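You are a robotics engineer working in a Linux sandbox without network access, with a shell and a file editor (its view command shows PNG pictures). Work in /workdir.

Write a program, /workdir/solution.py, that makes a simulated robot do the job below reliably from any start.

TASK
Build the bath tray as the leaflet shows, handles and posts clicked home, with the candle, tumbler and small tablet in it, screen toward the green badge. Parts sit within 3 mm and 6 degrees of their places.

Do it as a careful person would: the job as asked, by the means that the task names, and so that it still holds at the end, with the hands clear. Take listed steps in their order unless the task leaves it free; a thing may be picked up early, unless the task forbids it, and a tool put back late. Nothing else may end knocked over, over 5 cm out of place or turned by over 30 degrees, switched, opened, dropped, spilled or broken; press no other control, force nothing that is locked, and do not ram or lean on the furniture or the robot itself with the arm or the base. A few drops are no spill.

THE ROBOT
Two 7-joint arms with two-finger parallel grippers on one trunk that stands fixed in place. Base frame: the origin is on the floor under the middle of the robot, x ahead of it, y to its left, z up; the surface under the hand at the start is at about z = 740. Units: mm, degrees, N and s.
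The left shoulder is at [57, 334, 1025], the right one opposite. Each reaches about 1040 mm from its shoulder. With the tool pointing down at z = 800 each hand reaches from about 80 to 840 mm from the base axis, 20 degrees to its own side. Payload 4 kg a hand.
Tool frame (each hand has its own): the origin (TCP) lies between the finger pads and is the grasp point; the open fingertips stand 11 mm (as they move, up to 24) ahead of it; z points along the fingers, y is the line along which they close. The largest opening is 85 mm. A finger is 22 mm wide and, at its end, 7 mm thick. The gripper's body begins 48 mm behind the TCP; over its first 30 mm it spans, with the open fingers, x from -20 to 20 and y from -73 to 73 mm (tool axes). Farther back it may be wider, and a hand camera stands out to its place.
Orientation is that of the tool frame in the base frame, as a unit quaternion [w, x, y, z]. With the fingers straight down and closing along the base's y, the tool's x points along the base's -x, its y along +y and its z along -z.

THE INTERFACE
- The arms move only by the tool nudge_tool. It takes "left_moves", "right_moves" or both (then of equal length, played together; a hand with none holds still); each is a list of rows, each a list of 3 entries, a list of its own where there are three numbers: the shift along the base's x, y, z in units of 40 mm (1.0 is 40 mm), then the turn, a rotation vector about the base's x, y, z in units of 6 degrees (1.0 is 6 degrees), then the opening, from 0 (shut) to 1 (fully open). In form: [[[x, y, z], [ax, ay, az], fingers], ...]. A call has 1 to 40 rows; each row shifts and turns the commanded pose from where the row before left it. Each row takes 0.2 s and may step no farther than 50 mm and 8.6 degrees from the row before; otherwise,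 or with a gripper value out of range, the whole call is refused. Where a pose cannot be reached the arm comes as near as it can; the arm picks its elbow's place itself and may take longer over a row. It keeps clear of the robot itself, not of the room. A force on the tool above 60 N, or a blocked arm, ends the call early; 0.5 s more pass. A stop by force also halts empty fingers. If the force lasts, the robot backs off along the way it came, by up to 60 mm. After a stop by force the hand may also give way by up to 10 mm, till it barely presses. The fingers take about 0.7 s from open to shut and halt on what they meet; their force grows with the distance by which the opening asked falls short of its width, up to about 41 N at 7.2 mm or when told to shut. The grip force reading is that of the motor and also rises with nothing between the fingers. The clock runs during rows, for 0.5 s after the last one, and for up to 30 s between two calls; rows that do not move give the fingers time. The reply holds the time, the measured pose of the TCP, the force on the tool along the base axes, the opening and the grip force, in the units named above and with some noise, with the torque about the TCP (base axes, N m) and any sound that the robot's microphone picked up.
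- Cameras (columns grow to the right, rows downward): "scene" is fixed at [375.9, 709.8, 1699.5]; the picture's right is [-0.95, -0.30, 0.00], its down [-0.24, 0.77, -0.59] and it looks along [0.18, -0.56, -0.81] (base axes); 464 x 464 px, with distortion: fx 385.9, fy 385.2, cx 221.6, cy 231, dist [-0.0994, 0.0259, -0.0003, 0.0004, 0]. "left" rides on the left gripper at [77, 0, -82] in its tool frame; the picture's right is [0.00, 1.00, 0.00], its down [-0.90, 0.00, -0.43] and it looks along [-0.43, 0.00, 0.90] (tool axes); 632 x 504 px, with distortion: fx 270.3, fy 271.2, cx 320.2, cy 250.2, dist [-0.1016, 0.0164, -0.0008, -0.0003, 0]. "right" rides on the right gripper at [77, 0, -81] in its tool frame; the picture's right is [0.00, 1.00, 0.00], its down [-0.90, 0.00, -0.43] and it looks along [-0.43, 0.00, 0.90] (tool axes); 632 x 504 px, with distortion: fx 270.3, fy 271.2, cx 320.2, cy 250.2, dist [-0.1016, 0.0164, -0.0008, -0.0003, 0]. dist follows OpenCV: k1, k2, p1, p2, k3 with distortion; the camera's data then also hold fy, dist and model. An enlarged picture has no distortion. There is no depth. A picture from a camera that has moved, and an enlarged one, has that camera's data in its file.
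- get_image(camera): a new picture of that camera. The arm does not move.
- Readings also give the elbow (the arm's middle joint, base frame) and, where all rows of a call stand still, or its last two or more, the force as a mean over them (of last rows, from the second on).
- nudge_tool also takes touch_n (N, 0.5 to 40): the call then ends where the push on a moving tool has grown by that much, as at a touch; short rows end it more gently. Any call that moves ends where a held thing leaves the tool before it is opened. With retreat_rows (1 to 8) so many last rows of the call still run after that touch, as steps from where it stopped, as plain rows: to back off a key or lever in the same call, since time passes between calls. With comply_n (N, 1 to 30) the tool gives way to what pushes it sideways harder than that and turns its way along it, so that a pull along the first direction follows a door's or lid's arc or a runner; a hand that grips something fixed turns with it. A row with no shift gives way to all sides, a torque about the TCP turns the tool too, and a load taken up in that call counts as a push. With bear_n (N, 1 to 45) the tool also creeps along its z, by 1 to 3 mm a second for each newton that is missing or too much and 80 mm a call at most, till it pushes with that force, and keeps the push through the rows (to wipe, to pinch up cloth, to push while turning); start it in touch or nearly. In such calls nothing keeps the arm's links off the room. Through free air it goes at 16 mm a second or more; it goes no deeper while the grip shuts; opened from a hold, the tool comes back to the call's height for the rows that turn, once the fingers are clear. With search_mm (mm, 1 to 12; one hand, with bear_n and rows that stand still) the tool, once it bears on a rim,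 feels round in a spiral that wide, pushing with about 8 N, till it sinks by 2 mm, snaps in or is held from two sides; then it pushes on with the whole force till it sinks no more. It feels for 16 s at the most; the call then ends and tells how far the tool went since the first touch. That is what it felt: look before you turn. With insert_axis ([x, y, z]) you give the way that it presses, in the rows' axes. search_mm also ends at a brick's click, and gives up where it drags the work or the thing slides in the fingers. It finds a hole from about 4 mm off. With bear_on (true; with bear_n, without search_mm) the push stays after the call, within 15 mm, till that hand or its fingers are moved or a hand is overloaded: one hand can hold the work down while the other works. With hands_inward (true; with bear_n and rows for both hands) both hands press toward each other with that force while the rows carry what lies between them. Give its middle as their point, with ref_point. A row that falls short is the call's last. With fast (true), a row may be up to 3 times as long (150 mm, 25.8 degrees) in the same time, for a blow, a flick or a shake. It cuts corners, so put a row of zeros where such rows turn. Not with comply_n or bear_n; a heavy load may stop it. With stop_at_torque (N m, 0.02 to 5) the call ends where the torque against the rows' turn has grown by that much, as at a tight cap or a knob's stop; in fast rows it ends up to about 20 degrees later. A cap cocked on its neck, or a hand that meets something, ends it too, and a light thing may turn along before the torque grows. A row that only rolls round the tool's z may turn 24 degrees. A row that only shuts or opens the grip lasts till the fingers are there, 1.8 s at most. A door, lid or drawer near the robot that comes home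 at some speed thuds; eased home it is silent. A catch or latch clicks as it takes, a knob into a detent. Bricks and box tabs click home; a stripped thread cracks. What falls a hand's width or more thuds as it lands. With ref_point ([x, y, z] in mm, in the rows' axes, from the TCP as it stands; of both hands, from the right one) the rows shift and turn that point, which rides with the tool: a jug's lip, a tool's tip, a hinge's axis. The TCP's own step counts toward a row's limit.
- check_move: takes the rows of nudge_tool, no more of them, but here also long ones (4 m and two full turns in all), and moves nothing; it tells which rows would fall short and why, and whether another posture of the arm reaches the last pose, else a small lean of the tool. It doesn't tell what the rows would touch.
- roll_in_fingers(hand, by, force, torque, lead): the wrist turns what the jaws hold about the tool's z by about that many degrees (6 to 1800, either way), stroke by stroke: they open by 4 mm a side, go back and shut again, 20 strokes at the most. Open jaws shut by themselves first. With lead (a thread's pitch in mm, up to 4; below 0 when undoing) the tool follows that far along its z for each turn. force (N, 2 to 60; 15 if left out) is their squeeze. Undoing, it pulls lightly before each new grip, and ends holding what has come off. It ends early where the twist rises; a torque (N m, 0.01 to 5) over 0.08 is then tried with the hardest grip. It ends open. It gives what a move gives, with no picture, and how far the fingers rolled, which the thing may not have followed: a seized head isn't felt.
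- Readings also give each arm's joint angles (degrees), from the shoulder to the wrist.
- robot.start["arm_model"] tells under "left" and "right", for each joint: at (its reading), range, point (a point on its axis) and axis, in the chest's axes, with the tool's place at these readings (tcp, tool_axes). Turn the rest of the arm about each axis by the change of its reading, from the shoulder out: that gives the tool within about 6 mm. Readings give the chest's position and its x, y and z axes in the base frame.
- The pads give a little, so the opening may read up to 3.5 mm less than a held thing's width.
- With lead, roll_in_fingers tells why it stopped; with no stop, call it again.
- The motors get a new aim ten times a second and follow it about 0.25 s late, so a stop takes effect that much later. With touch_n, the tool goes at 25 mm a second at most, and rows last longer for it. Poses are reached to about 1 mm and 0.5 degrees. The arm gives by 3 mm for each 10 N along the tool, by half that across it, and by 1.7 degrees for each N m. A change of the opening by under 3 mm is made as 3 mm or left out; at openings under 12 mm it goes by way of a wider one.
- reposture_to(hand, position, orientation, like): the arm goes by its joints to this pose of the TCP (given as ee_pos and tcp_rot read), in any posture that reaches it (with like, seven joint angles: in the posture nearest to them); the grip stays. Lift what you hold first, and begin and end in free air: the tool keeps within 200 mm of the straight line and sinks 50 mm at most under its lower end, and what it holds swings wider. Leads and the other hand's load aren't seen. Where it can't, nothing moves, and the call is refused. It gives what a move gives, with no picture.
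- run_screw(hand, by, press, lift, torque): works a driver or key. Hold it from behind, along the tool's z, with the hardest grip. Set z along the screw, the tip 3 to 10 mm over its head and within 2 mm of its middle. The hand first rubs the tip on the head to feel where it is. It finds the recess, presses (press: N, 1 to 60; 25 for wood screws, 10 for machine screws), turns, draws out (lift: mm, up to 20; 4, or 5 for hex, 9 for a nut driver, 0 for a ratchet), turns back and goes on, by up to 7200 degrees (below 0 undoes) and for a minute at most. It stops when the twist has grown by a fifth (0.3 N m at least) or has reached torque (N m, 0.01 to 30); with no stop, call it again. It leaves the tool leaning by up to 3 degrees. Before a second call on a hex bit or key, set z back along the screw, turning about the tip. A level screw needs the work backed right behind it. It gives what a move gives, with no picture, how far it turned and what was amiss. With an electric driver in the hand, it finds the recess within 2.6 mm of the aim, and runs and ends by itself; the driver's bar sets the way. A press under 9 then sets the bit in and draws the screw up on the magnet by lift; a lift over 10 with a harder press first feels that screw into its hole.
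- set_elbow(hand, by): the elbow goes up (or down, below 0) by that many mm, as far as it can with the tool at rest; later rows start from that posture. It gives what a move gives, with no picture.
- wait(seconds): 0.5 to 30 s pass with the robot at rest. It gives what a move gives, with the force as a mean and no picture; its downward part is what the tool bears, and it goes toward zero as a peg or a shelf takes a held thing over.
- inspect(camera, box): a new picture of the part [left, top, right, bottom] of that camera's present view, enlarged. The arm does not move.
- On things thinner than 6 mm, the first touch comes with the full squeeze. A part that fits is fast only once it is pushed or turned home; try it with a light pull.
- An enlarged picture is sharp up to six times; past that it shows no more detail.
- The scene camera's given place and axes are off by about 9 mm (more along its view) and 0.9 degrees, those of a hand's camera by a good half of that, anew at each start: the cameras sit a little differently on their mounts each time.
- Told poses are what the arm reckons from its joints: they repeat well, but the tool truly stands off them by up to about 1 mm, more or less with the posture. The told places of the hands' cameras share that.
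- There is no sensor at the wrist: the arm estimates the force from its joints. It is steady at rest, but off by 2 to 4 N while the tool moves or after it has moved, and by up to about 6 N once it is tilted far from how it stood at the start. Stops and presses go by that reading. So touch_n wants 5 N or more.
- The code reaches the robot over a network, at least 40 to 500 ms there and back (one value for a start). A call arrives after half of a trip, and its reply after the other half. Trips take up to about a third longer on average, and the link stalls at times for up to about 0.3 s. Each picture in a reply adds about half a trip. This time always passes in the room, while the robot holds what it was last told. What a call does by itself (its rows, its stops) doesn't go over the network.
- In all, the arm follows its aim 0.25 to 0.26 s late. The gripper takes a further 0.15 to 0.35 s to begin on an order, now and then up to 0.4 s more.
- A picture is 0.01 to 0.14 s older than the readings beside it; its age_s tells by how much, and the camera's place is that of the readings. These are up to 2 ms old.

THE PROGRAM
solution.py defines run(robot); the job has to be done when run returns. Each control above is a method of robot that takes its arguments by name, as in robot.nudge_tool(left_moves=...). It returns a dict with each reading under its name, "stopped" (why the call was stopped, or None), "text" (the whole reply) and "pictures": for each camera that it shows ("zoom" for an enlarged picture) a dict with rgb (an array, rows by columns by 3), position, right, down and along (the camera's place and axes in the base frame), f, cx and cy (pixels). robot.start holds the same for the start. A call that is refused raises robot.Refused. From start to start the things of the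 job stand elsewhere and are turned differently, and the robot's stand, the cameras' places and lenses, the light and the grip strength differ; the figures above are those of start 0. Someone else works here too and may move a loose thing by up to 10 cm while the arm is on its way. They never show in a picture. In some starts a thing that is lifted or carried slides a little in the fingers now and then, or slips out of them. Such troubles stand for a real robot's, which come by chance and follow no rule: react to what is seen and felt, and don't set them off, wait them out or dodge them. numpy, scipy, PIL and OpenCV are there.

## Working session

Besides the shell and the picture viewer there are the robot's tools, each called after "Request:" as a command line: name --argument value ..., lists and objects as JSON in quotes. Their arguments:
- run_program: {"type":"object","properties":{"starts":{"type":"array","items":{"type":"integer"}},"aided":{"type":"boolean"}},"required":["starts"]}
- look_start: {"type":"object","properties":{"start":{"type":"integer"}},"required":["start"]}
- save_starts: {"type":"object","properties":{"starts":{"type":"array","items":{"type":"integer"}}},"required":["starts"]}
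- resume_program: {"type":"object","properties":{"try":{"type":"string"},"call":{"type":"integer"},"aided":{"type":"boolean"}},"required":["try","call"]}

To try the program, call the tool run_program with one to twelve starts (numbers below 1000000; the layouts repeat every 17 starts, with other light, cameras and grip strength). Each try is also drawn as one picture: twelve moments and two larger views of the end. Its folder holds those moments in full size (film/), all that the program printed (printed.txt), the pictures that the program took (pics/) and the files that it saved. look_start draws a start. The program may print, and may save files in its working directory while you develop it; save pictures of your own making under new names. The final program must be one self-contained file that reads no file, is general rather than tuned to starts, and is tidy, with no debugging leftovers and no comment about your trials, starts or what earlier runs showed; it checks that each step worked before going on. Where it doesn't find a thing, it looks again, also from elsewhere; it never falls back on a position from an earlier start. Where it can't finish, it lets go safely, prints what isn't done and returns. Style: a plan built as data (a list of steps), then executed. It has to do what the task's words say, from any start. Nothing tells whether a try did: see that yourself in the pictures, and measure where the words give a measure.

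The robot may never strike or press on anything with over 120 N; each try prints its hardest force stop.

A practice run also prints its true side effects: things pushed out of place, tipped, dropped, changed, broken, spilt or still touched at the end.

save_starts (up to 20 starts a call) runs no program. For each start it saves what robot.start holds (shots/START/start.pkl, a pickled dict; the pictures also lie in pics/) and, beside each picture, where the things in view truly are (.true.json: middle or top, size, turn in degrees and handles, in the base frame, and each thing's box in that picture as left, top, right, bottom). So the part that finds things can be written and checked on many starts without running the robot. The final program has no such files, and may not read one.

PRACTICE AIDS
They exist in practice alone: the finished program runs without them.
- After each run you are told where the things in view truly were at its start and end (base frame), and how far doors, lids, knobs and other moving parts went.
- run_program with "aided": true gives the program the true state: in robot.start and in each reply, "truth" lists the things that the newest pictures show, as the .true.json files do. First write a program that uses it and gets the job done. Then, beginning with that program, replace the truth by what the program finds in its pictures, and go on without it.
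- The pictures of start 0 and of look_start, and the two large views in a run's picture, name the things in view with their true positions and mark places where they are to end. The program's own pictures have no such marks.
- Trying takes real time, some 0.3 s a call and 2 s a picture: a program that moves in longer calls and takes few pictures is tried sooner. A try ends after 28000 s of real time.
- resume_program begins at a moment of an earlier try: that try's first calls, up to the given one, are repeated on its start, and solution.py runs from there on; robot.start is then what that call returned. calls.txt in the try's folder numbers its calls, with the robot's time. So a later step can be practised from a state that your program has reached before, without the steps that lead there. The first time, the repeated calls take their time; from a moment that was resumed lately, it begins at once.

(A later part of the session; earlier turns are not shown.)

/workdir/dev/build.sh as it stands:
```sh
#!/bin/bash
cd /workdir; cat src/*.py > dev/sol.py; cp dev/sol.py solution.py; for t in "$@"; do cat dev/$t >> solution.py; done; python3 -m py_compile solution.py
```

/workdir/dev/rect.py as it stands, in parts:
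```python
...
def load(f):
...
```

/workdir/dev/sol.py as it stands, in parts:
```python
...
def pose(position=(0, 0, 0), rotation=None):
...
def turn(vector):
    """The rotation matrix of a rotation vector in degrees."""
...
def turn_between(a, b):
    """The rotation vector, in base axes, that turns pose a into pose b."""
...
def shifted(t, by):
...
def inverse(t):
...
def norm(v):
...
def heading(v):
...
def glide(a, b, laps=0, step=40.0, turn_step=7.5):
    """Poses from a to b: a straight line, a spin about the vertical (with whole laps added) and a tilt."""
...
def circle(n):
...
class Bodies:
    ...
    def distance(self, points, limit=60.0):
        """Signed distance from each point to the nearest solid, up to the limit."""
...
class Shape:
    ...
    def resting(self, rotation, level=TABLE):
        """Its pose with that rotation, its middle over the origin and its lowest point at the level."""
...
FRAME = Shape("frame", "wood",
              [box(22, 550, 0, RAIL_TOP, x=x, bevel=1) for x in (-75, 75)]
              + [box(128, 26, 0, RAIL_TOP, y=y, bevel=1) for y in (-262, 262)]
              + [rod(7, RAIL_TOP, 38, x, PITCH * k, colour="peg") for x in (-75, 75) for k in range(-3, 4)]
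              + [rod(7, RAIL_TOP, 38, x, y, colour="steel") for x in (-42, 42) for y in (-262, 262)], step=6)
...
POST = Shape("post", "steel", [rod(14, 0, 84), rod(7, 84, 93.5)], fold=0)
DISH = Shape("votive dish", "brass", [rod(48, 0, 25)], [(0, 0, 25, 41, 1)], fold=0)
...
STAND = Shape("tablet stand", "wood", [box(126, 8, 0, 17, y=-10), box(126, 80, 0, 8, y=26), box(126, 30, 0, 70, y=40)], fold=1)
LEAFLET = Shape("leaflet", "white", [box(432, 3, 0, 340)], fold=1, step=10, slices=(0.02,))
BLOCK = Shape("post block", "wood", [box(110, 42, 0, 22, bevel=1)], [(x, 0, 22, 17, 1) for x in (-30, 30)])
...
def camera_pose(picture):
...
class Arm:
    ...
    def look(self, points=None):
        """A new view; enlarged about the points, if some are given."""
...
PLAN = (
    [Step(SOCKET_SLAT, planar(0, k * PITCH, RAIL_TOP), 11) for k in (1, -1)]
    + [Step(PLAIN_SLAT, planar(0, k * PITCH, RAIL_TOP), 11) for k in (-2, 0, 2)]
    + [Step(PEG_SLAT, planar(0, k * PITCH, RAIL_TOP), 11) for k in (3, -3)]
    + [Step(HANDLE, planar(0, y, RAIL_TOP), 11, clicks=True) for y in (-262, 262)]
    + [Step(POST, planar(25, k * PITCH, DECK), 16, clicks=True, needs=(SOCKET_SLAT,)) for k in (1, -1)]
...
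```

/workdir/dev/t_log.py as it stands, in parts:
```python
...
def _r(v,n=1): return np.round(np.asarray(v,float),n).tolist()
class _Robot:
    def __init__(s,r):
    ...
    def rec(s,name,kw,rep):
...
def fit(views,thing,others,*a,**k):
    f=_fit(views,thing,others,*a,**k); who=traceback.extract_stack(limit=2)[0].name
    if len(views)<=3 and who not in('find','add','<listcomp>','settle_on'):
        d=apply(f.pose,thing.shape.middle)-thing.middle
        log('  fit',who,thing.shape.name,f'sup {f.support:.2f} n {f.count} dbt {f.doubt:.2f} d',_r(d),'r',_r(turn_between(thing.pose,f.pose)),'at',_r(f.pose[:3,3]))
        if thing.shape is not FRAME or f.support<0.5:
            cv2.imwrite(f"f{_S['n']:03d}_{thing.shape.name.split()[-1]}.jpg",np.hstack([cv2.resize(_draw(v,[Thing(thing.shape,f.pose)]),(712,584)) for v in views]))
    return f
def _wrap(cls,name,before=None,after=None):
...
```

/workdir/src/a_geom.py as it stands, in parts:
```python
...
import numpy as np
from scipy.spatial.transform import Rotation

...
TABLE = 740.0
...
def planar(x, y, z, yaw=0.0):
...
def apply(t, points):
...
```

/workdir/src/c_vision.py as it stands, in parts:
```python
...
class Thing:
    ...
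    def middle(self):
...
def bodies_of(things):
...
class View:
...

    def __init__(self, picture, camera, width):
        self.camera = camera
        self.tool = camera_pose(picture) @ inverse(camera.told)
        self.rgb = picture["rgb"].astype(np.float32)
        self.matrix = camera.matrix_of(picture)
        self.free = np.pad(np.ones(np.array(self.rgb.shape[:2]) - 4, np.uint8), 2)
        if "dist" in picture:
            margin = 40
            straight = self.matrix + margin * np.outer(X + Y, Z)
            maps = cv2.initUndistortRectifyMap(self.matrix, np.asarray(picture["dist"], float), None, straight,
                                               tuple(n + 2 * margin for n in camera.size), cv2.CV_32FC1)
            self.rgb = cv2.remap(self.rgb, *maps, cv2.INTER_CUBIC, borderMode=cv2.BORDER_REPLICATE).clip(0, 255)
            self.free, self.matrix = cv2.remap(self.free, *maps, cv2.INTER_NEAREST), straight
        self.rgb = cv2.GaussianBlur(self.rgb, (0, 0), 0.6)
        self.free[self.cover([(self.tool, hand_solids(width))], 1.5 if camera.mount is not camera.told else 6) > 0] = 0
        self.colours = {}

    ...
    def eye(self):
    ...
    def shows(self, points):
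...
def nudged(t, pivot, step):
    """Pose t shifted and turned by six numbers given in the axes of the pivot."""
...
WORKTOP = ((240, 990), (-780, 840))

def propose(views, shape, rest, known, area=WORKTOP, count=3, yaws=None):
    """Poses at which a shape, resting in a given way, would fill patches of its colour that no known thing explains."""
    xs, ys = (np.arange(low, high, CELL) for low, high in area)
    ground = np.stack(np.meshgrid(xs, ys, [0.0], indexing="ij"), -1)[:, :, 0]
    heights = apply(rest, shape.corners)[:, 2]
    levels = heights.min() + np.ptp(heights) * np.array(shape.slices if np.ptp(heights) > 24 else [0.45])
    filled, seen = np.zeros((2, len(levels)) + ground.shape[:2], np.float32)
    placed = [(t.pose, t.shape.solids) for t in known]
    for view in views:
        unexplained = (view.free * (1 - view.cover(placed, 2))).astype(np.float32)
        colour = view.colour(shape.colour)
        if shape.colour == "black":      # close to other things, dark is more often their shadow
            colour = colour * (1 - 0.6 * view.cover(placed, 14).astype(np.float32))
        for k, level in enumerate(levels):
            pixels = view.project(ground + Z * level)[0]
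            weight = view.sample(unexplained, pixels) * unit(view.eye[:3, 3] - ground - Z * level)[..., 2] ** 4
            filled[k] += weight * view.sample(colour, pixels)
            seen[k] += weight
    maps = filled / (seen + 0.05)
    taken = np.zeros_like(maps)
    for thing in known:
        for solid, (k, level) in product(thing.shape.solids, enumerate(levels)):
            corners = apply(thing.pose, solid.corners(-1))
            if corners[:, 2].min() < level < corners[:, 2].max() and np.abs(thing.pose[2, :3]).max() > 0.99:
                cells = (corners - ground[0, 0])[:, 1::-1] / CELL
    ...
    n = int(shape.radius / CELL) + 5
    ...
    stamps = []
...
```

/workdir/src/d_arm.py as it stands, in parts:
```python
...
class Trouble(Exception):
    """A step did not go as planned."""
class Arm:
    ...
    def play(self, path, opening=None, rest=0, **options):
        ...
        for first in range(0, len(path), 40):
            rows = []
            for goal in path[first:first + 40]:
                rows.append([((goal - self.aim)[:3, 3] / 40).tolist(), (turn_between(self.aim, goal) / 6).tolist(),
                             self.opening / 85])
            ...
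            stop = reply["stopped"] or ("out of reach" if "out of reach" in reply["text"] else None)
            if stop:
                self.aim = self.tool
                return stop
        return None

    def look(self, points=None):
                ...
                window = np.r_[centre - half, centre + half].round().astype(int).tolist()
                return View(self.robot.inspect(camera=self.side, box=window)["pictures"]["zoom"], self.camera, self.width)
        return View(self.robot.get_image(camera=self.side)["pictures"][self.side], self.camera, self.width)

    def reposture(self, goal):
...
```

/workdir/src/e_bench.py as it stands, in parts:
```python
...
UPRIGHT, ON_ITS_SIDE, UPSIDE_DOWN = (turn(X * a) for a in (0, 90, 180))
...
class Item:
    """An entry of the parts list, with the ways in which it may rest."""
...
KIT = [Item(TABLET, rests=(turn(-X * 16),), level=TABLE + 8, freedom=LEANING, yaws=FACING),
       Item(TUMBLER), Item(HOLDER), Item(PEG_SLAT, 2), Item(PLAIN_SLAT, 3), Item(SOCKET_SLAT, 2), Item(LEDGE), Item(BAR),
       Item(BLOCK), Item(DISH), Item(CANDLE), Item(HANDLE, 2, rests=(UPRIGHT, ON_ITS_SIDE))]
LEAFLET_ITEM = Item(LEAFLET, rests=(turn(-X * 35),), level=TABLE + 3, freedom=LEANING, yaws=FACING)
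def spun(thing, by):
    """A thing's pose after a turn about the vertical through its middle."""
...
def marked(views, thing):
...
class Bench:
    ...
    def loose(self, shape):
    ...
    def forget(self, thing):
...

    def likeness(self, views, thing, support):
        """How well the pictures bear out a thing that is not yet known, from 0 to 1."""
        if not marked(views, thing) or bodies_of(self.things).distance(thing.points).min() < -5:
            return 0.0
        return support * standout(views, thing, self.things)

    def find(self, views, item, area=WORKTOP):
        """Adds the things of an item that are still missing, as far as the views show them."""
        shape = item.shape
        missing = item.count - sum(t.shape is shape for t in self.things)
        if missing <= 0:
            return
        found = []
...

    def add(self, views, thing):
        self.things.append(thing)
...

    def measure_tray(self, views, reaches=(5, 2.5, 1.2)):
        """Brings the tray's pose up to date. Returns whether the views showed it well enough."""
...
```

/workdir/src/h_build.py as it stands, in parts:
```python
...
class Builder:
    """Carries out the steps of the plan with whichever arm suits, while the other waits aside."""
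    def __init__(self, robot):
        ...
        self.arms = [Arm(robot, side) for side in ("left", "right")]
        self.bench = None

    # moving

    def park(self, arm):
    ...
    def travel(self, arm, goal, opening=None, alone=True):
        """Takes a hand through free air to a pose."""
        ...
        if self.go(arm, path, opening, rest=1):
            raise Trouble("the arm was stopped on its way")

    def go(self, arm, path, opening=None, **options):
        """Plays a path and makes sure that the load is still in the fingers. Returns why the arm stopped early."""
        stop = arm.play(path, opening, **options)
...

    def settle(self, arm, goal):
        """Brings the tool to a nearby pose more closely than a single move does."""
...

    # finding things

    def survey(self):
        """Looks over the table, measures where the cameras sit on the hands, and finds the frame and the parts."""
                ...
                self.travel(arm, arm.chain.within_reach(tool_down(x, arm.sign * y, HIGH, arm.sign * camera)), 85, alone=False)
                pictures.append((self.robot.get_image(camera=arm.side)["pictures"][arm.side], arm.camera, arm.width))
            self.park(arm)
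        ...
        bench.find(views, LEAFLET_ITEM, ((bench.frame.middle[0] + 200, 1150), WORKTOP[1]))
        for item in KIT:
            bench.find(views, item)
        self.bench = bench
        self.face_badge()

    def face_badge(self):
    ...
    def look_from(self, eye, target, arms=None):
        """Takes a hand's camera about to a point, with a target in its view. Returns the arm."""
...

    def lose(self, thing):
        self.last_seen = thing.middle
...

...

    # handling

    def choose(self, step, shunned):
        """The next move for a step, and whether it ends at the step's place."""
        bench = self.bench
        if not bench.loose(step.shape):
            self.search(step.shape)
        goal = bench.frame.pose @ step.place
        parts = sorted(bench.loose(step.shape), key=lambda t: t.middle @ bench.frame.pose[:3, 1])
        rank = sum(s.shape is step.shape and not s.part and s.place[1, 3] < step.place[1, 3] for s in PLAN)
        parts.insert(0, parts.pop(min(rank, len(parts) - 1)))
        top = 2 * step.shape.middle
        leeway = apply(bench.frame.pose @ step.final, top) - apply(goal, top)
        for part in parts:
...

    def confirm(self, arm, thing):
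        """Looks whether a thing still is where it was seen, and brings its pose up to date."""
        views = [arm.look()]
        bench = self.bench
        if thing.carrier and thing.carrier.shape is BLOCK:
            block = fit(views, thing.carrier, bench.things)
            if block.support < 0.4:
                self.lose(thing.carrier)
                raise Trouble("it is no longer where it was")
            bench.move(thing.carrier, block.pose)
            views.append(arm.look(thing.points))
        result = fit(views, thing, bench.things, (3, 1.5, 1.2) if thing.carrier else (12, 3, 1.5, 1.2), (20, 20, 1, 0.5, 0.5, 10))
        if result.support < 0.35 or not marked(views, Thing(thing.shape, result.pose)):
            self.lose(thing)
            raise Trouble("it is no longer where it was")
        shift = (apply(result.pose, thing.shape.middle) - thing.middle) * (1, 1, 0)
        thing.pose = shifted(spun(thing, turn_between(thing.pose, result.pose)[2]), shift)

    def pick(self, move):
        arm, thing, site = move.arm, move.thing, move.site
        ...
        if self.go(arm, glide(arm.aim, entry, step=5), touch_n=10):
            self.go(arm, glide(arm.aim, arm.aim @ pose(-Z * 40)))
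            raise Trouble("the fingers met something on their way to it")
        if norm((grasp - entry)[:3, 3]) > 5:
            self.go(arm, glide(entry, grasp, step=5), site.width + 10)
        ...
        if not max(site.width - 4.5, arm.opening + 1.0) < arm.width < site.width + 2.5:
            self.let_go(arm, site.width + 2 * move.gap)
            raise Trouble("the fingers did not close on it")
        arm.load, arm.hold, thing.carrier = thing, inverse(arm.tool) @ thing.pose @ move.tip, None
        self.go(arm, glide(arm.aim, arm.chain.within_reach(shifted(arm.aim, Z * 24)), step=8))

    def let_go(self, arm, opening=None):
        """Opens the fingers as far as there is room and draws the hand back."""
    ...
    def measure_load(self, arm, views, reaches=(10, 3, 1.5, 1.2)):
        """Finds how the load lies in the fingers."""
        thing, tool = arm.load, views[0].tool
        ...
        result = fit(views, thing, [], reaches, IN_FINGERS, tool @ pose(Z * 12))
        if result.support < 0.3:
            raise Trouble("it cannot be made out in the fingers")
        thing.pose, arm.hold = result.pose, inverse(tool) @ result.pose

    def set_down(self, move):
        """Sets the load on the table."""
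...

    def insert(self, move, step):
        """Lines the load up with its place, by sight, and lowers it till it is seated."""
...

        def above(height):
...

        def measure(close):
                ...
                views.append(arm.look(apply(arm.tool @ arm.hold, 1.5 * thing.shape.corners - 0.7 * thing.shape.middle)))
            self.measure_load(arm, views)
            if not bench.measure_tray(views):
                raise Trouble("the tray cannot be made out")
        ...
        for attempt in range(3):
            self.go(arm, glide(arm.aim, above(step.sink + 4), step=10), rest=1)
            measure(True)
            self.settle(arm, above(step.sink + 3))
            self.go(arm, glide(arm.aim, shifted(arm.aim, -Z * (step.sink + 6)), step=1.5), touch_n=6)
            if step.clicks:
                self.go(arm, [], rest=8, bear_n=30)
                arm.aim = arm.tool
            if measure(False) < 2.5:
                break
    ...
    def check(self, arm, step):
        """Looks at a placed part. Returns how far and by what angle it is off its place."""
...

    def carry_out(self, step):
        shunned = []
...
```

```bash
cd /workdir/dev && cat > rec.py <<'E'
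from cal import *
def records(d):
    f=open(d+'/rec.pkl','rb'); out=[]
    while True:
        try: out.append(pickle.load(f))
        except EOFError: return out
def toolof(r,h):
    w,x,y,z=r[h+'_tcp_rot']; return pose(r[h+'_ee_pos'],Rotation.from_quat([x,y,z,w]).as_matrix())
if __name__=='__main__':
    R=records(sys.argv[1]); h=sys.argv[2]; lo,hi=map(int,sys.argv[3:5]); told=inverse(toolof(R[0][2],h))@camera_pose(R[0][2]['pictures'][h]); aim=None
    for i,(n,kw,r) in enumerate(R):
        if n=='reposture_to' and kw['hand']==h:
            w,x,y,z=kw['orientation']; aim=pose(kw['position'],Rotation.from_quat([x,y,z,w]).as_matrix())
        if h+'_moves' in kw:
            for s,t,o in kw[h+'_moves']: aim=pose(aim[:3,3]+40*np.array(s),turn(6*np.array(t))@aim[:3,:3])
        if h+'_moves' in kw or kw.get('hand')==h: T=toolof(r,h)
        elif kw.get('camera')==h: T=camera_pose(list(r['pictures'].values())[0])@inverse(told)
        else: continue
        if lo<=i<=hi: print(i,n[:5],aim[:3,3].round(1),'err',(T-aim)[:3,3].round(1),turn_between(aim,T).round(2),'STOP' if r.get('stopped') else '')
        if r.get('stopped'): aim=T
E
python3 rec.py ../runs/012_start68 left 29 60
```

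```text
29 nudge [389.2  79.1 953.8] err [ 0.8 -0.3 -0.3] [-0.02  0.26 -0.1 ] 
30 inspe [389.2  79.1 953.8] err [ 1.7  0.7 -0.4] [-0.09  0.27 -0.06] 
31 nudge [569.  497.2 814.1] err [ 0.8  0.3 -0.5] [ 0.  -0.   0.1] 
32 get_i [569.  497.2 814.1] err [ 2.2  1.9 -0.1] [ 0.01 -0.01  0.08] 
33 nudge [568.5 497.4 800.1] err [ 1.2  0.6 -0.3] [ 0.   -0.    0.17] 
34 nudge [568.5 497.4 764.1] err [ 1.   0.1 -0.2] [ 0.   -0.    0.17] 
35 nudge [568.5 497.4 764.1] err [ 0.8  0.2 -0.2] [ 0.   -0.    0.17] 
36 nudge [568.5 497.4 788.1] err [1.1 0.3 0.2] [ 0.   -0.    0.17] 
37 nudge [535.8  79.6 825. ] err [ 0.8  1.  -0.8] [ 0.    0.11 -0.14] 
38 get_i [535.8  79.6 825. ] err [ 1.2  3.4 -0.3] [ 0.05  0.08 -0.19] 
39 nudge [535.2  80.2 807.5] err [ 1.2  0.7 -0.6] [ 0.05  0.08 -0.04] 
40 get_i [535.2  80.2 807.5] err [ 1.4  3.6 -0.6] [ 0.04  0.07 -0.06] 
41 nudge [535.2  81.1 806.5] err [ 1.7  0.7 -0.4] [-0.26  0.02 -0.05] 
42 nudge [533.8  80.6 806.8] err [1.5 0.9 0.2] [-0.12 -0.31 -0.09] 
43 nudge [533.7  80.3 806.4] err [1.7 1.1 0.1] [ 0.29 -0.   -0.13] 
44 nudge [533.5  80.1 806.5] err [ 1.1  0.5 -0.4] [-0.05 -0.04 -0.17] 
45 nudge [533.5  80.1 789.5] err [ 0.6 -1.  11.5] [-0.17 -0.03 -0.17] STOP
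46 get_i [534.1  79.1 801. ] err [ 0.3  2.6 -0. ] [-0.02  0.08 -0.05] 
47 nudge [535.2  81.1 807.6] err [ 0.6  2.3 -0.3] [ 0.09  0.03 -0.05] 
48 get_i [535.2  81.1 807.6] err [ 0.6  4.6 -0.5] [ 0.19  0.11 -0.07] 
49 nudge [535.1  80.8 806.4] err [ 0.4  2.3 -0.2] [ 0.16  0.03 -0.07] 
50 nudge [534.8  79.2 806.6] err [0.5 1.7 0.4] [ 0.29  0.06 -0.24] 
51 nudge [534.8  79.2 789.6] err [ 0.8  1.3 13.1] [ 0.29  0.18 -0.24] STOP
52 get_i [535.6  80.5 802.7] err [0.2 2.4 0.3] [0.06 0.05 0.08] 
53 nudge [535.1  80.8 807.7] err [-0.2  0.7  0.2] [ 0.   -0.15  0.36] 
54 get_i [535.1  80.8 807.7] err [-0.1  3.   0.1] [-0.04 -0.1   0.34] 
55 nudge [535.   80.8 806.6] err [-0.2  0.5 -0.4] [ 0.03 -0.2   0.37] 
56 nudge [535.2  80.4 807. ] err [-0.1  0.8  0.4] [ 0.05 -0.35  0.09] 
57 nudge [535.1  80.1 806.4] err [-0.7  0.3  0.5] [ 0.07 -0.51 -0.08] 
58 nudge [535.6  80.5 806.2] err [-0.2  0.5  0. ] [-0.13  0.14  0.33] 
59 nudge [535.6  80.5 789.2] err [ 0.2  0.1 13.6] [-0.24 -0.09  0.33] STOP
60 get_i [535.8  80.6 802.8] err [0.4 2.7 0.1] [ 0.08  0.1  -0.01] 
```

```bash
cd /workdir/dev && python3 - <<'E'
from rec import *
R=records('../runs/012_start68'); 
for h in ('left','right'):
  for i,(n,kw,r) in enumerate(R):
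    if h+'_ee_pos' in r: T=toolof(r,h)
    if kw.get('camera')==h or i==0:
        p=r['pictures'].get(h) or r['pictures']['zoom']; M=inverse(T)@camera_pose(p); print(h[0],i,round(heading(T[:3,0])),M[:3,3].round(1),turn_between(NOM,M).round(2),p.get('age_s'))
print(R[38][2].keys(),R[38][2]['text'],R[38][2]['pictures'])
E
```

```text
l 0 180 [ 76.8   1.2 -80.3] [-0.02 -0.06 -0.02] 0.025
l 4 90 [ 78.3   0.2 -80.6] [ 0.06  0.02 -0.08] 0.034
l 6 0 [ 76.9  -1.3 -80.8] [ 0.    0.02 -0.03] 0.024
l 8 -90 [ 75.6   0.2 -80.3] [ 0.05 -0.1  -0.01] 0.034
l 10 -90 [ 75.8   0.1 -80.3] [ 0.06 -0.09 -0.03] 0.049
l 12 0 [ 77.   -1.2 -80.4] [ 0.03 -0.04  0.03] 0.033
l 14 90 [ 78.2  -0.2 -80.7] [-0.06 -0.03 -0.03] 0.027
l 30 -120 [ 75.4   0.9 -80.3] [ 0.01  0.01 -0.06] 0.042
l 32 -73 [ 75.7  -0.6 -80.7] [-0.01 -0.07 -0.01] 0.047
l 38 -1 [ 77.1  -1.1 -80.8] [ 0.03 -0.03  0.03] 0.023
l 40 -1 [ 76.9  -1.6 -80.3] [-0.03 -0.06  0.  ] 0.02
l 46 -1 [ 77.2  -1.4 -80.2] [-0.05 -0.14  0.02] 0.035
l 48 -1 [ 76.9  -1.  -80. ] [ 0.08 -0.14  0.  ] 0.05
l 52 -1 [ 77.   -1.2 -80.5] [ 0.04 -0.11 -0.1 ] 0.031
l 54 0 [ 76.9  -1.1 -80.1] [-0.07 -0.11  0.  ] 0.046
l 60 0 [ 77.3  -1.4 -80.3] [ 0.06 -0.17 -0.01] 0.05
r 0 180 [ 76.7   0.5 -81.8] [-0.03 -0.08  0.03] 0.045
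r 17 -90 [ 76.5  -0.1 -81.7] [-0.05 -0.07  0.  ] 0.051
r 19 0 [ 77.3  -0.1 -81.9] [0.05 0.03 0.05] 0.022
r 21 90 [ 77.3   0.5 -82. ] [-0.07 -0.04  0.05] 0.045
r 23 90 [ 77.3   0.3 -81.7] [-0.09 -0.01  0.09] 0.023
r 25 0 [ 77.2  -0.7 -82. ] [-0.05 -0.11 -0.07] 0.023
r 27 -90 [ 76.6  -0.3 -81.5] [ 0.   -0.09 -0.01] 0.03
dict_keys(['stopped', 'text', 'taken', 'pictures']) taken {'left': {'position': array([613.9,  80.9, 904.8]), 'right': array([-1.060e-02, -9.999e-01, -5.000e-04]), 'down': array([-0.902 ,  0.0093,  0.4317]), 'along': array([-0.4316,  0.005 , -0.902 ]), 'f': 270.3, 'cx': 320.2, 'cy': 250.2, 'fy': 271.2, 'dist': array([-0.1016,  0.0164, -0.0008, -0.0003,  0.    ]), 'model': 'radial', 'age_s': 0.023}}
```

```bash
cd /workdir && python3 - <<'E'
p='/workdir/src/c_vision.py'; s=open(p).read()
s=s.replace('''    def __init__(self, picture, camera, width):
        self.camera = camera
        self.tool = camera_pose(picture) @ inverse(camera.told)
''','''    def __init__(self, picture, camera, width, tool):
        self.camera = camera
        self.tool = pose(tool[:3, 3], (camera_pose(picture) @ inverse(camera.told))[:3, :3])
''')
open(p,'w').write(s)
p='/workdir/src/d_arm.py'; s=open(p).read()
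s=s.replace('''                return View(self.robot.inspect(camera=self.side, box=window)["pictures"]["zoom"], self.camera, self.width)
        return View(self.robot.get_image(camera=self.side)["pictures"][self.side], self.camera, self.width)
''','''                return View(*self.snapshot(window))
        return View(*self.snapshot())

    def snapshot(self, window=None):
        if window:
            picture = self.robot.inspect(camera=self.side, box=window)["pictures"]["zoom"]
        else:
            picture = self.robot.get_image(camera=self.side)["pictures"][self.side]
        return picture, self.camera, self.width, self.tool
''')
s=s.replace('''            rows = []
            for goal in path[first:first + 40]:
''','''            rows, passed = [], [self.aim]
            for goal in path[first:first + 40]:
                passed += glide(self.aim, goal, step=0.5, turn_step=0.25)
''').replace('''            if stop:
                self.aim = self.tool
''','''            if stop:
                self.aim = passed[np.argmin((np.square(np.array(passed) - self.tool) * (1e4, 1e4, 1e4, 1)).sum((1, 2)))]
''')
s=s.replace('''            rows, passed = [], [self.aim]
            for goal in path[first:first + 40]:
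                passed += glide(self.aim, goal, step=0.5, turn_step=0.25)
''','''            rows, stations = [], [self.aim] + path[first:first + 40]
            for goal in stations[1:]:
''').replace('''            if stop:
                self.aim = passed[np.argmin((np.square(np.array(passed) - self.tool) * (1e4, 1e4, 1e4, 1)).sum((1, 2)))]
''','''            if stop:      # the commanded pose stays on the path, as far along as the tool got
                line = np.array([t for a, b in zip(stations, stations[1:]) for t in [a] + glide(a, b, step=0.5, turn_step=0.25)])
                self.aim = line[(np.square(line - self.tool) * (1e4, 1e4, 1e4, 1)).sum((1, 2)).argmin()]
''')
open(p,'w').write(s)
p='/workdir/src/h_build.py'; s=open(p).read()
s=s.replace('pictures.append((self.robot.get_image(camera=arm.side)["pictures"][arm.side], arm.camera, arm.width))','pictures.append(arm.snapshot())')
old=s[s.index('    def settle('):s.index('    # finding things')]
new='''    def ease_down(self, arm, goal):
        """Lowers the load to a pose in short steps, each of which makes up for what the last one missed."""
        lead, twist = np.zeros((2, 3))
        wanted = arm.aim @ arm.hold
        for height in (4, 2, 1, 0.5, 0):
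            miss, askew = (wanted - arm.tool @ arm.hold)[:3, 3] * (1, 1, 0), turn_between(arm.tool @ arm.hold, wanted)
            if height < 2 and norm(miss) < 0.5 and norm(askew) < 0.5:
                return
            lead += (1 if height == 4 else 0.8) * miss.clip(-3, 3)
            twist += 0.5 * askew.clip(-1, 1) * (norm(askew) > 0.35)
            wanted = shifted(goal, Z * height)
            self.go(arm, glide(arm.aim, nudged(wanted, pose(wanted[:3, 3]), np.r_[lead, twist]) @ inverse(arm.hold), step=10))

'''
s=s.replace(old,new)
s=s.replace('''            self.go(arm, glide(arm.aim, above(step.sink + 4), step=10), rest=1)
            measure(True)
            self.settle(arm, above(step.sink + 3))
            self.go(arm, glide(arm.aim, shifted(arm.aim, -Z * (step.sink + 6)), step=1.5), touch_n=6)
''','''            self.go(arm, glide(arm.aim, above(step.sink + 9), step=10), rest=1)
            measure(True)
            self.ease_down(arm, above(step.sink + 1.5) @ arm.hold)
            self.go(arm, glide(arm.aim, shifted(arm.aim, Z * (above(-3) - arm.aim)[2, 3]), step=1.5), touch_n=12)
''').replace('''                arm.aim = arm.tool
''','''                arm.aim = shifted(arm.aim, Z * (arm.tool - arm.aim)[2, 3])
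''').replace("self.go(arm, [], rest=8, bear_n=30)","self.go(arm, [], rest=8, bear_n=30, insert_axis=[0, 0, -1])")
s=s.replace('''            raise Trouble("the arm was stopped on its way")
''','''            raise Trouble("the arm was stopped on its way")
        if norm((arm.tool - goal)[:3, 3]) > 2.5 or norm(turn_between(arm.tool, goal)) > 1:
            arm.aim = arm.tool
''')
open(p,'w').write(s)
E
cat >> dev/vz.py <<'E'
_View=View
def View(p,c,w,tool=None): return _View(p,c,w,camera_pose(p)@inverse(c.told) if tool is None else tool)
E
dev/build.sh t_log.py
```

```text
(no output)
```

Request:
run_program --starts '[75]'

```text
start 75: the program ran to its end; ended at 178 s after 76 calls; force stops 0; side effects: none; picture: runs/013_start75/film.png
truly, at the start (base frame, mm): bath tray frame middle [506.0, -9.0, 759.0], turned -93.0 degrees; peg slat middle [421.0, 421.0, 751.0], turned 1.0 degrees; plain slat middle [423.0, -395.0, 747.0], turned 7.0 degrees; socket slat middle [520.0, 377.0, 755.0], turned -3.0 degrees; plain slat middle [342.0, 396.0, 747.0], turned 1.0 degrees; socket slat middle [503.0, -404.0, 755.0], turned -4.0 degrees; plain slat middle [674.0, 490.0, 747.0], turned 32.0 degrees; peg slat middle [318.0, -384.0, 751.0], turned -8.0 degrees; back bar middle [637.0, -434.0, 747.0], turned 103.0 degrees; grooved ledge middle [565.0, -405.0, 750.0], turned -90.0 degrees; votive dish middle [327.0, 82.0, 753.0], turned 154.0 degrees; tumbler holder middle [347.0, -26.0, 754.0], turned 46.0 degrees; votive candle middle [710.0, 77.0, 763.0], turned -80.0 degrees; tumbler middle [712.0, 308.0, 784.0], turned 176.0 degrees; small tablet middle [716.0, -119.0, 814.0], turned -84.0 degrees; tray handle middle [339.0, 225.0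, 751.0], turned -43.0 degrees
truly, at the end (base frame, mm): bath tray frame middle [507.0, -9.0, 759.0], turned -93.0 degrees; peg slat middle [421.0, 421.0, 751.0], turned 1.0 degrees; plain slat middle [389.0, -461.0, 747.0], turned 7.0 degrees; socket slat middle [510.0, 57.0, 783.0], turned -93.0 degrees; plain slat middle [342.0, 396.0, 747.0], turned 1.0 degrees; socket slat middle [504.0, -75.0, 783.0], turned -93.0 degrees; plain slat middle [674.0, 490.0, 747.0], turned 32.0 degrees; peg slat middle [318.0, -384.0, 751.0], turned -8.0 degrees; back bar middle [637.0, -434.0, 747.0], turned 103.0 degrees; grooved ledge middle [565.0, -405.0, 750.0], turned -90.0 degrees; votive dish middle [327.0, 82.0, 753.0], turned 154.0 degrees; tumbler holder middle [347.0, -26.0, 754.0], turned 46.0 degrees; votive candle middle [710.0, 77.0, 763.0], turned -80.0 degrees; tumbler middle [712.0, 308.0, 784.0], turned 176.0 degrees; small tablet middle [716.0, -119.0, 814.0], turned -84.0 degrees; tray handle middle [339.0, 225.0, 751.0], turned -43.0 degrees
EXC    self.confirm(arm, thing)
    ~~~~~~~~~~~~^^^^^^^^^^^^
  File "solution.py", line 1389, in confirm
    raise Trouble("it is no longer where it was")
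<run_path>.Trouble: it is no longer where it was
```

```bash
cd /workdir && grep -v "SURVEY" runs/013_start75/log.txt | sed -n '26,46p;76,80p' | cut -c1-170
```

```text
[37 122]   . l nud 3  [520.3, 377.2, 789.0] F [-0.0, 3.0, -1.0] w 44.0  
[37 122] INSERT 
[38 126]   . l nud 16  [510.1, 58.9, 825.5] F [2.0, 3.0, 0.0] w 44.0  
[39 126]   fit measure_load socket slat sup 0.92 n 179 dbt 0.36 d [-0.4, 0.0, 0.3] r [0.2, 0.0, -0.0] at [508.8, 58.6, 801.5]
[39 126]   fit measure_tray frame sup 0.77 n 405 dbt 0.25 d [0.5, -0.6, 0.8] r [0.0, 0.0, -0.0] at [506.1, -9.4, 740.9]
[40 128]   . l nud 3  [510.7, 58.1, 812.7] F [1.0, 3.0, 2.0] w 44.0  
[41 128]   fit measure_load socket slat sup 0.85 n 179 dbt 0.41 d [-0.3, 0.0, -0.1] r [0.2, 0.0, 0.0] at [509.1, 57.9, 788.5]
[41 128]   fit measure_tray frame sup 0.79 n 293 dbt 0.32 d [-0.0, 0.2, -0.2] r [-0.0, 0.0, -0.0] at [506.1, -9.2, 740.7]
[42 129]   . l nud 1  [511.2, 57.0, 809.4] F [1.0, 3.0, 2.0] w 44.0  
[43 130]   . l nud 1  [511.0, 57.2, 808.3] F [1.0, 2.0, 2.0] w 44.0  
[44 133]   . l nud 12 {'touch_n': 12} [510.8, 56.7, 792.3] F [-2.0, 2.0, 7.0] w 44.0  
[45 133]   fit measure_load socket slat sup 0.90 n 179 dbt 0.37 d [0.5, -0.0, 0.3] r [-0.1, 0.1, 0.0] at [509.7, 56.3, 768.4]
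[45 133]   fit measure_tray frame sup 0.89 n 190 dbt 0.41 d [0.2, 0.0, -0.0] r [-0.0, 0.0, -0.0] at [506.3, -9.2, 740.7]
[46 134]   . l nud 1  [510.6, 56.8, 792.3] F [-2.0, 2.0, 4.0] w 44.0  
[47 136]   . l nud 3  [510.8, 56.8, 792.4] F [-1.0, 1.0, 2.0] w 59.2  
[48 138]   . l nud 5  [510.6, 57.3, 842.8] F [1.0, 3.0, 2.0] w 59.2  
[49 138]   fit measure_tray frame sup 0.85 n 677 dbt 0.15 d [0.0, -0.2, 0.1] r [-0.0, 0.0, -0.0] at [506.3, -9.3, 740.8]
[49 138]   fit check socket slat sup 0.95 n 206 dbt 0.44 d [0.2, -0.0, 0.1] r [-0.1, -0.2, -0.0] at [509.9, 56.5, 768.9]
[49 138] CHECK -> [0.3, 0.2]
[49 138] CARRY_OUT socket slat (right)
[49 138] PICK right socket slat at [503.0, -403.0, 755.0] site (0, 0, 7.0) tilt 0 tip 0 gap 10 cost 0.3 to [503.0, -75.0, 769.0]
[73 174]   . r nud 5  [503.5, -74.1, 842.5] F [3.0, 0.0, -1.0] w 59.2  
[74 174]   fit measure_tray frame sup 0.82 n 879 dbt 0.14 d [-0.2, -0.1, -0.2] r [0.0, 0.0, 0.0] at [506.5, -8.6, 739.6]
[74 174]   fit check socket slat sup 0.89 n 206 dbt 0.57 d [0.2, -0.0, -0.5] r [-0.0, 0.2, 0.0] at [503.5, -74.6, 767.1]
[74 174] CHECK -> [0.5, 0.2]
[74 174] CARRY_OUT plain slat (right)
```

```bash
cd /workdir && python3 - <<'E'
p='/workdir/src/c_vision.py'; s=open(p).read()
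s=s.replace('''def propose(views, shape, rest, known, area=WORKTOP, count=3, yaws=None):
    """Poses at which a shape, resting in a given way, would fill patches of its colour that no known thing explains."""''','''def propose(views, shape, rest, known, area=WORKTOP, count=3, yaws=None, atop=False):
    """Poses at which a shape, resting in a given way, would fill patches of its colour that no known thing explains.

    With atop, it may lie on top of the known things.
    """''')
s=s.replace('''    placed = [(t.pose, t.shape.solids) for t in known]
''','''    placed = [(t.pose, t.shape.solids) for t in known if not atop or t.shape.colour == shape.colour]
''').replace('''    maps = filled / (seen + 0.05)
    taken = np.zeros_like(maps)
    for thing in known:''','''    maps = (filled + 0.025 * atop) / (seen + 0.05)
    taken = np.zeros_like(maps)
    for thing in [] if atop else known:''')
open(p,'w').write(s)

p='/workdir/src/e_bench.py'; s=open(p).read()
s=s.replace('''        missing = item.count - sum(t.shape is shape for t in self.things)
''','''        missing = self.missing(item)
''').replace('''    def likeness(self''','''    def missing(self, item):
        return item.count - sum(t.shape is item.shape for t in self.things)

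    def gone(self, views):
        """The loose things that the views should show well, but do not."""
        gone = []
        for thing in self.things:
            near = [v for v in views if norm(v.eye[:3, 3] - thing.middle) < 380 and v.shows(thing.points).mean() > 0.6]
            if near and thing.carrier is None and thing.shape not in (FRAME, STAND, LEAFLET):
                result = fit(near, thing, self.things, (3, 1.5), (2, 2, 1, 0.5, 0.5, 1))
                if result.count > 0.3 * len(thing.shape.edges) and result.support < 0.3:
                    gone.append(thing)
        return gone

    def likeness(self''')
s=s.replace('''    def add(self, views, thing):''','''    def settled(self, thing):
        """The pose in which a thing would come to rest on what is under it."""
        points, levels = thing.points, np.arange(TABLE, TABLE + 75, 3)
        columns = (points * (1, 1, 0))[:, None] + Z * levels[:, None]
        solid = bodies_of(self.things).distance(columns.reshape(-1, 3), 1).reshape(len(points), -1) < 0
        ground = np.where(solid, levels + 1.5, TABLE).max(1)
        arms = points - thing.middle
        rise, *slope = linprog(X, -np.column_stack([np.ones(len(arms)), arms[:, 1], -arms[:, 0]]), points[:, 2] - ground,
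                               bounds=[(None, None), (-0.5, 0.5), (-0.5, 0.5)]).x
        return nudged(thing.pose, pose(thing.middle), np.r_[Z * rise, np.degrees(slope), 0])

    def find_tumbled(self, views, shape, area):
        """Adds a thing that may lie any way up, on the table or on other things."""
        found = []
        for rest in (UPRIGHT, ON_ITS_SIDE, UPSIDE_DOWN):
            guesses = [Thing(shape, t) for rise in (0, 20, 40)
                       for t in propose(views, shape, shape.resting(rest, TABLE + rise), self.things, area, 2, atop=True)]
            for guess, by in product(guesses, (0, 180)[:1 + (shape.fold == 1 or rest is ON_ITS_SIDE)]):
                thing = Thing(shape, self.settled(Thing(shape, spun(guess, by))))
                result = fit(views, thing, self.things, (20, 10, 5, 3, 1.5), (20, 20, 8, 10, 10, 15))
                thing.pose = result.pose
                if self.likeness(views, thing, 1) > -0.2 and thing.points[:, 2].min() > TABLE - 4:
                    found.append((result.support * result.count / (result.count + 30), thing))
        support, thing = max(found, key=lambda entry: entry[0], default=(0, None))
        if support > 0.45:
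            self.things.append(thing)

    def add(self, views, thing):''')
s=s.replace('''.min() < -5:
            return 0.0''','''.min() < -5:
            return -1.0''').replace('a thing that is not yet known, from 0 to 1."""','a thing that is not yet known, up to 1; -1 if it cannot be."""')
open(p,'w').write(s)

p='/workdir/src/h_build.py'; s=open(p).read()
s=s.replace('''        self.bench = None
''','''        self.bench = None
        self.lost = []      # things that are no longer where they were last seen
''')
old=s[s.index('    def lose('):s.index('    # handling')]
new='''    def lose(self, *things):
        for thing in things:
            self.lost.append(thing)
            self.bench.forget(thing)

    def look_around(self, centre):
        """Views of a spot from three sides."""
        arm = min(self.arms, key=lambda a: norm(a.chain.shoulder - centre) + norm(a.aim[:3, 3] - centre) / 4)
        centre = np.r_[centre[:2], TABLE]
        return [self.look_from(centre + side * 100 + Z * 290, centre, [arm]).look() for side in circle(3)]

    def take_stock(self, views, area, shapes):
        """Checks the known things against the views and looks in them for missing ones; for some shapes any way up."""
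        bench = self.bench
        bench.measure_tray(views)
        for thing in bench.gone(views):
            bench.forget(thing)
            shapes = shapes + [thing.shape]
        for item in KIT:
            if item.shape is not POST:
                bench.find(views, item, area)
        for item in KIT:
            if bench.missing(item) and item.shape in shapes:
                bench.find_tumbled(views, item.shape, area)

    def search(self, shape, centre=None):
        """Looks for the missing things of a shape: about where one was last seen, then all over the table."""
        item = next(item for item in KIT if item.shape is shape)
        spots = [np.array([x, y, TABLE]) for y in (480, 160, -160, -480) for x in (400, 700)]
        if centre is not None:
            spots = [centre] + sorted(spots, key=lambda spot: norm(spot - centre))
        for spot in spots:
            if self.bench.missing(item):
                self.take_stock(self.look_around(spot), [(c - 220, c + 220) for c in spot[:2]], [shape])

'''
s=s.replace(old,new)
s=s.replace('''        if not bench.loose(step.shape):
            self.search(step.shape)
        goal =''','''        goal =''')
s=s.replace('''        parts.insert(0, parts.pop(min(rank, len(parts) - 1)))
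''','''        parts.insert(0, parts.pop(min(rank, len(parts) - 1)))
        parts.sort(key=lambda t: (np.abs(apply(inverse(bench.frame.pose), t.points)[:, :2]) > (86, 275)).any(1).all())
''')
old=s[s.index('    def confirm('):s.index('    def pick(')]
new='''    def confirm(self, arm, thing):
        """Looks whether a thing and those around it still are where they were seen, and brings its pose up to date."""
        views, bench = [arm.look()], self.bench
        for seen in [thing.carrier, thing] if thing.carrier else [thing]:
            if seen.carrier:
                views.append(arm.look(seen.points))
            result = fit(views, seen, bench.things, (3, 1.5, 1.2) if seen.carrier else (12, 3, 1.5, 1.2), (20, 20, 1, 0.5, 0.5, 10))
            if result.support < 0.4 or not marked(views, Thing(seen.shape, result.pose)):
                self.lose(seen)
                break
            shift = (apply(result.pose, seen.shape.middle) - seen.middle) * (1, 1, 0)
            bench.move(seen, shifted(spun(seen, turn_between(seen.pose, result.pose)[2]), shift))
        self.lose(*bench.gone(views[:1]))
        if self.lost:
            raise Trouble("things are no longer where they were")

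'''
s=s.replace(old,new)
s=s.replace('''            self.go(arm, glide(arm.aim, arm.aim @ pose(-Z * 40)))
            raise''','''            self.go(arm, glide(arm.aim, arm.aim @ pose(-Z * 40)))
            self.lose(thing.carrier or thing)
            raise''').replace('''            self.let_go(arm, site.width + 2 * move.gap)
''','''            self.let_go(arm, site.width + 2 * move.gap)
            self.lose(thing.carrier or thing)
''')
old=s[s.index('    def set_down('):s.index('    def insert(')]
new='''    def set_down(self, arm, goal):
        """Lowers the load to a pose, or till it touches, and lets it go."""
        self.travel(arm, shifted(goal, Z * 30) @ inverse(arm.hold))
        self.measure_load(arm, [arm.look()])
        end = goal @ inverse(arm.hold)
        self.go(arm, glide(arm.aim, shifted(end, Z * 18), step=10))
        if self.go(arm, glide(arm.aim, shifted(end, -Z * 1.5), step=2), touch_n=8):
            self.go(arm, [shifted(arm.aim, Z * 0.5)])
        self.let_go(arm)

'''
s=s.replace(old,new)
s=s.replace('''        """Finds how the load lies in the fingers."""''','''        """Finds how the load lies in the fingers. Returns whether the views showed it well enough."""''')
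s=s.replace('''        if result.support < 0.3:
            raise Trouble("it cannot be made out in the fingers")
        thing.pose, arm.hold = result.pose, inverse(tool) @ result.pose
''','''        if result.support > 0.3:
            thing.pose, arm.hold = result.pose, inverse(tool) @ result.pose
        return result.support > 0.3
''').replace('''            self.measure_load(arm, views)
            if not bench''','''            if not self.measure_load(arm, views):
                raise Trouble("it cannot be made out in the fingers")
            if not bench''')
old=s[s.index('    def carry_out('):]
new='''    def attempt(self, step, shunned):
        """Takes a part to its place, or one move nearer to it."""
        while self.lost:
            thing = self.lost.pop()
            self.search(thing.shape, thing.middle)
        if not self.bench.loose(step.shape):
            self.search(step.shape)
        if not self.bench.loose(step.shape):
            raise Trouble("it is not to be seen")
        move, final = self.choose(step, shunned)
        arm, thing, carrier = move.arm, move.thing, move.thing.carrier
        self.pick(move)
        origin = thing.pose
        try:
            if final:
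                self.insert(move, step)
                self.check(arm, step)
            else:
                self.set_down(arm, move.goal)
                thing.pose = planar(*thing.middle[:2], 0) @ thing.shape.resting(move.goal[:3, :3])
        except Trouble:
            if arm.load:
                shunned.append(move)
                self.set_down(arm, origin @ move.tip)
                thing.pose, thing.carrier = origin, carrier
            raise

    def carry_out(self, step):
        """Returns why the step could not be done, or None."""
        shunned, why = [], None
        for _ in range(4):
            try:
                self.attempt(step, shunned)
            except (Trouble, self.robot.Refused) as trouble:
                why = str(trouble)
            if step.part:
                return None
        return why


def run(robot):
    builder = Builder(robot)
    builder.survey()
    for step in PLAN:
        why = builder.carry_out(step)
        if why:
            print(f"Not done: {step}: {why}.")
    for arm in builder.arms:
        builder.park(arm)
'''
s=s.replace(old,new)
open(p,'w').write(s)
p='/workdir/src/e_bench.py'; s=open(p).read()
s=s.replace("Item(BLOCK), Item(DISH)","Item(BLOCK), Item(POST, 2), Item(DISH)")
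open(p,'w').write(s)
p='/workdir/src/h_build.py'; s=open(p).read()
s=s.replace('''        for item in KIT:
            bench.find(views, item)
        self.bench = bench
''','''        self.bench = bench
        self.take_stock(views, WORKTOP, [])
''')
open(p,'w').write(s)
E
sed -i 's/^from scipy.spatial/from scipy.optimize import linprog\nfrom scipy.spatial/' src/a_geom.py
sed -i "s/'find','add','<listcomp>','settle_on'/'find','add','<listcomp>','find_tumbled') and (who!='gone' or f.support<0.4 and f.count>20/" dev/t_log.py
cat >> dev/t_log.py <<'E'
_wrap(Builder,'take_stock',lambda s,v,a,sh:[x.name for x in sh],lambda s,r:['missing']+[i.shape.name for i in KIT if s.bench.missing(i)]+['last',s.bench.things[-1].shape.name,_r(s.bench.things[-1].middle),_r(s.bench.things[-1].pose[:3,2],2)])
E
dev/build.sh t_log.py
```

```text
(no output)
```

Request:
run_program --starts '[75,68]'

```text
start 75: the program ran to its end; ended at 896 s after 549 calls; force stops 0; side effects: none; picture: runs/014_start75/film.png
truly, at the start (base frame, mm): bath tray frame middle [506.0, -9.0, 759.0], turned -93.0 degrees; peg slat middle [421.0, 421.0, 751.0], turned 1.0 degrees; plain slat middle [423.0, -395.0, 747.0], turned 7.0 degrees; socket slat middle [520.0, 377.0, 755.0], turned -3.0 degrees; plain slat middle [342.0, 396.0, 747.0], turned 1.0 degrees; socket slat middle [503.0, -404.0, 755.0], turned -4.0 degrees; plain slat middle [674.0, 490.0, 747.0], turned 32.0 degrees; peg slat middle [318.0, -384.0, 751.0], turned -8.0 degrees; back bar middle [637.0, -434.0, 747.0], turned 103.0 degrees; grooved ledge middle [565.0, -405.0, 750.0], turned -90.0 degrees; votive dish middle [327.0, 82.0, 753.0], turned 154.0 degrees; tumbler holder middle [347.0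, -26.0, 754.0], turned 46.0 degrees; votive candle middle [710.0, 77.0, 763.0], turned -80.0 degrees; tumbler middle [712.0, 308.0, 784.0], turned 176.0 degrees; small tablet middle [716.0, -119.0, 814.0], turned -84.0 degrees; tray handle middle [339.0, 225.0, 751.0], turned -43.0 degrees
truly, at the end (base frame, mm): bath tray frame middle [506.0, -9.0, 759.0], turned -93.0 degrees; peg slat middle [516.0, 189.0, 779.0], turned -93.0 degrees; plain slat middle [500.0, -141.0, 775.0], turned 87.0 degrees; socket slat middle [510.0, 57.0, 783.0], turned -93.0 degrees; plain slat middle [506.0, -9.0, 775.0], turned -93.0 degrees; socket slat middle [503.0, -75.0, 783.0], turned -93.0 degrees; plain slat middle [513.0, 122.0, 775.0], turned 87.0 degrees; peg slat middle [497.0, -206.0, 779.0], turned 87.0 degrees; back bar middle [532.0, -10.0, 874.0], turned -93.0 degrees; grooved ledge middle [481.0, -8.0, 792.0], turned 87.0 degrees; votive dish middle [515.0, 189.0, 794.0], turned -180.0 degrees; tumbler holder middle [497.0, -206.0, 795.0], turned 13.0 degrees; votive candle middle [515.0, 190.0, 818.0], turned -115.0 degrees; tumbler middle [496.0, -206.0, 839.0], turned 129.0 degrees; small tablet middle [507.0, -21.0, 857.0], turned -93.0 degrees; tray handle middle [337.0, 227.0, 751.0], turned -45.0 degrees
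Not done: handle (left): the fingers met something on their way to it.

start 68: the program ran to its end; ended at 1054 s after 526 calls; force stops 0; side effects: none; picture: runs/014_start68/film.png
truly, at the start (base frame, mm): bath tray frame middle [535.0, 12.0, 759.0], turned -91.0 degrees; peg slat middle [482.0, 459.0, 751.0], turned 179.0 degrees; plain slat middle [482.0, -386.0, 747.0], turned -1.0 degrees; socket slat middle [569.0, 496.0, 755.0], turned -163.0 degrees; plain slat middle [374.0, 366.0, 747.0], turned -166.0 degrees; socket slat middle [545.0, -399.0, 755.0], turned 0.0 degrees; plain slat middle [754.0, 316.0, 747.0], turned 40.0 degrees; peg slat middle [389.0, -444.0, 751.0], turned -17.0 degrees; back bar middle [702.0, -391.0, 747.0], turned 110.0 degrees; grooved ledge middle [602.0, -407.0, 750.0], turned -86.0 degrees; votive dish middle [382.0, 61.0, 753.0], turned -21.0 degrees; tumbler holder middle [380.0, -57.0, 754.0], turned -132.0 degrees; votive candle middle [694.0, 487.0, 763.0], turned -7.0 degrees; tumbler middle [781.0, 167.0, 784.0], turned 50.0 degrees; small tablet middle [728.0, -178.0, 814.0], turned -76.0 degrees; tray handle middle [361.0, 189.0, 751.0], turned -137.0 degrees
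truly, at the end (base frame, mm): bath tray frame middle [535.0, 12.0, 759.0], turned -91.0 degrees; peg slat middle [537.0, 210.0, 779.0], turned 89.0 degrees; plain slat middle [534.0, -120.0, 775.0], turned 89.0 degrees; socket slat middle [537.0, 78.0, 783.0], turned -91.0 degrees; plain slat middle [537.0, 144.0, 775.0], turned -91.0 degrees; socket slat middle [535.0, -54.0, 783.0], turned -91.0 degrees; plain slat middle [535.0, 12.0, 775.0], turned 89.0 degrees; peg slat middle [533.0, -186.0, 779.0], turned 89.0 degrees; back bar middle [555.0, 13.0, 861.0], turned -96.0 degrees; grooved ledge middle [511.0, 12.0, 792.0], turned 90.0 degrees; votive dish middle [537.0, 211.0, 794.0], turned 8.0 degrees; tumbler holder middle [533.0, -185.0, 795.0], turned -163.0 degrees; votive candle middle [536.0, 211.0, 818.0], turned -17.0 degrees; tumbler middle [534.0, -184.0, 839.0], turned 19.0 degrees; small tablet middle [537.0, 18.0, 857.0], turned -89.0 degrees; tray handle middle [362.0, 191.0, 751.0], turned -138.0 degrees
Not done: handle (right): the fingers met something on their way to it.
Not done: handle (left): the fingers met something on their way to it.
```

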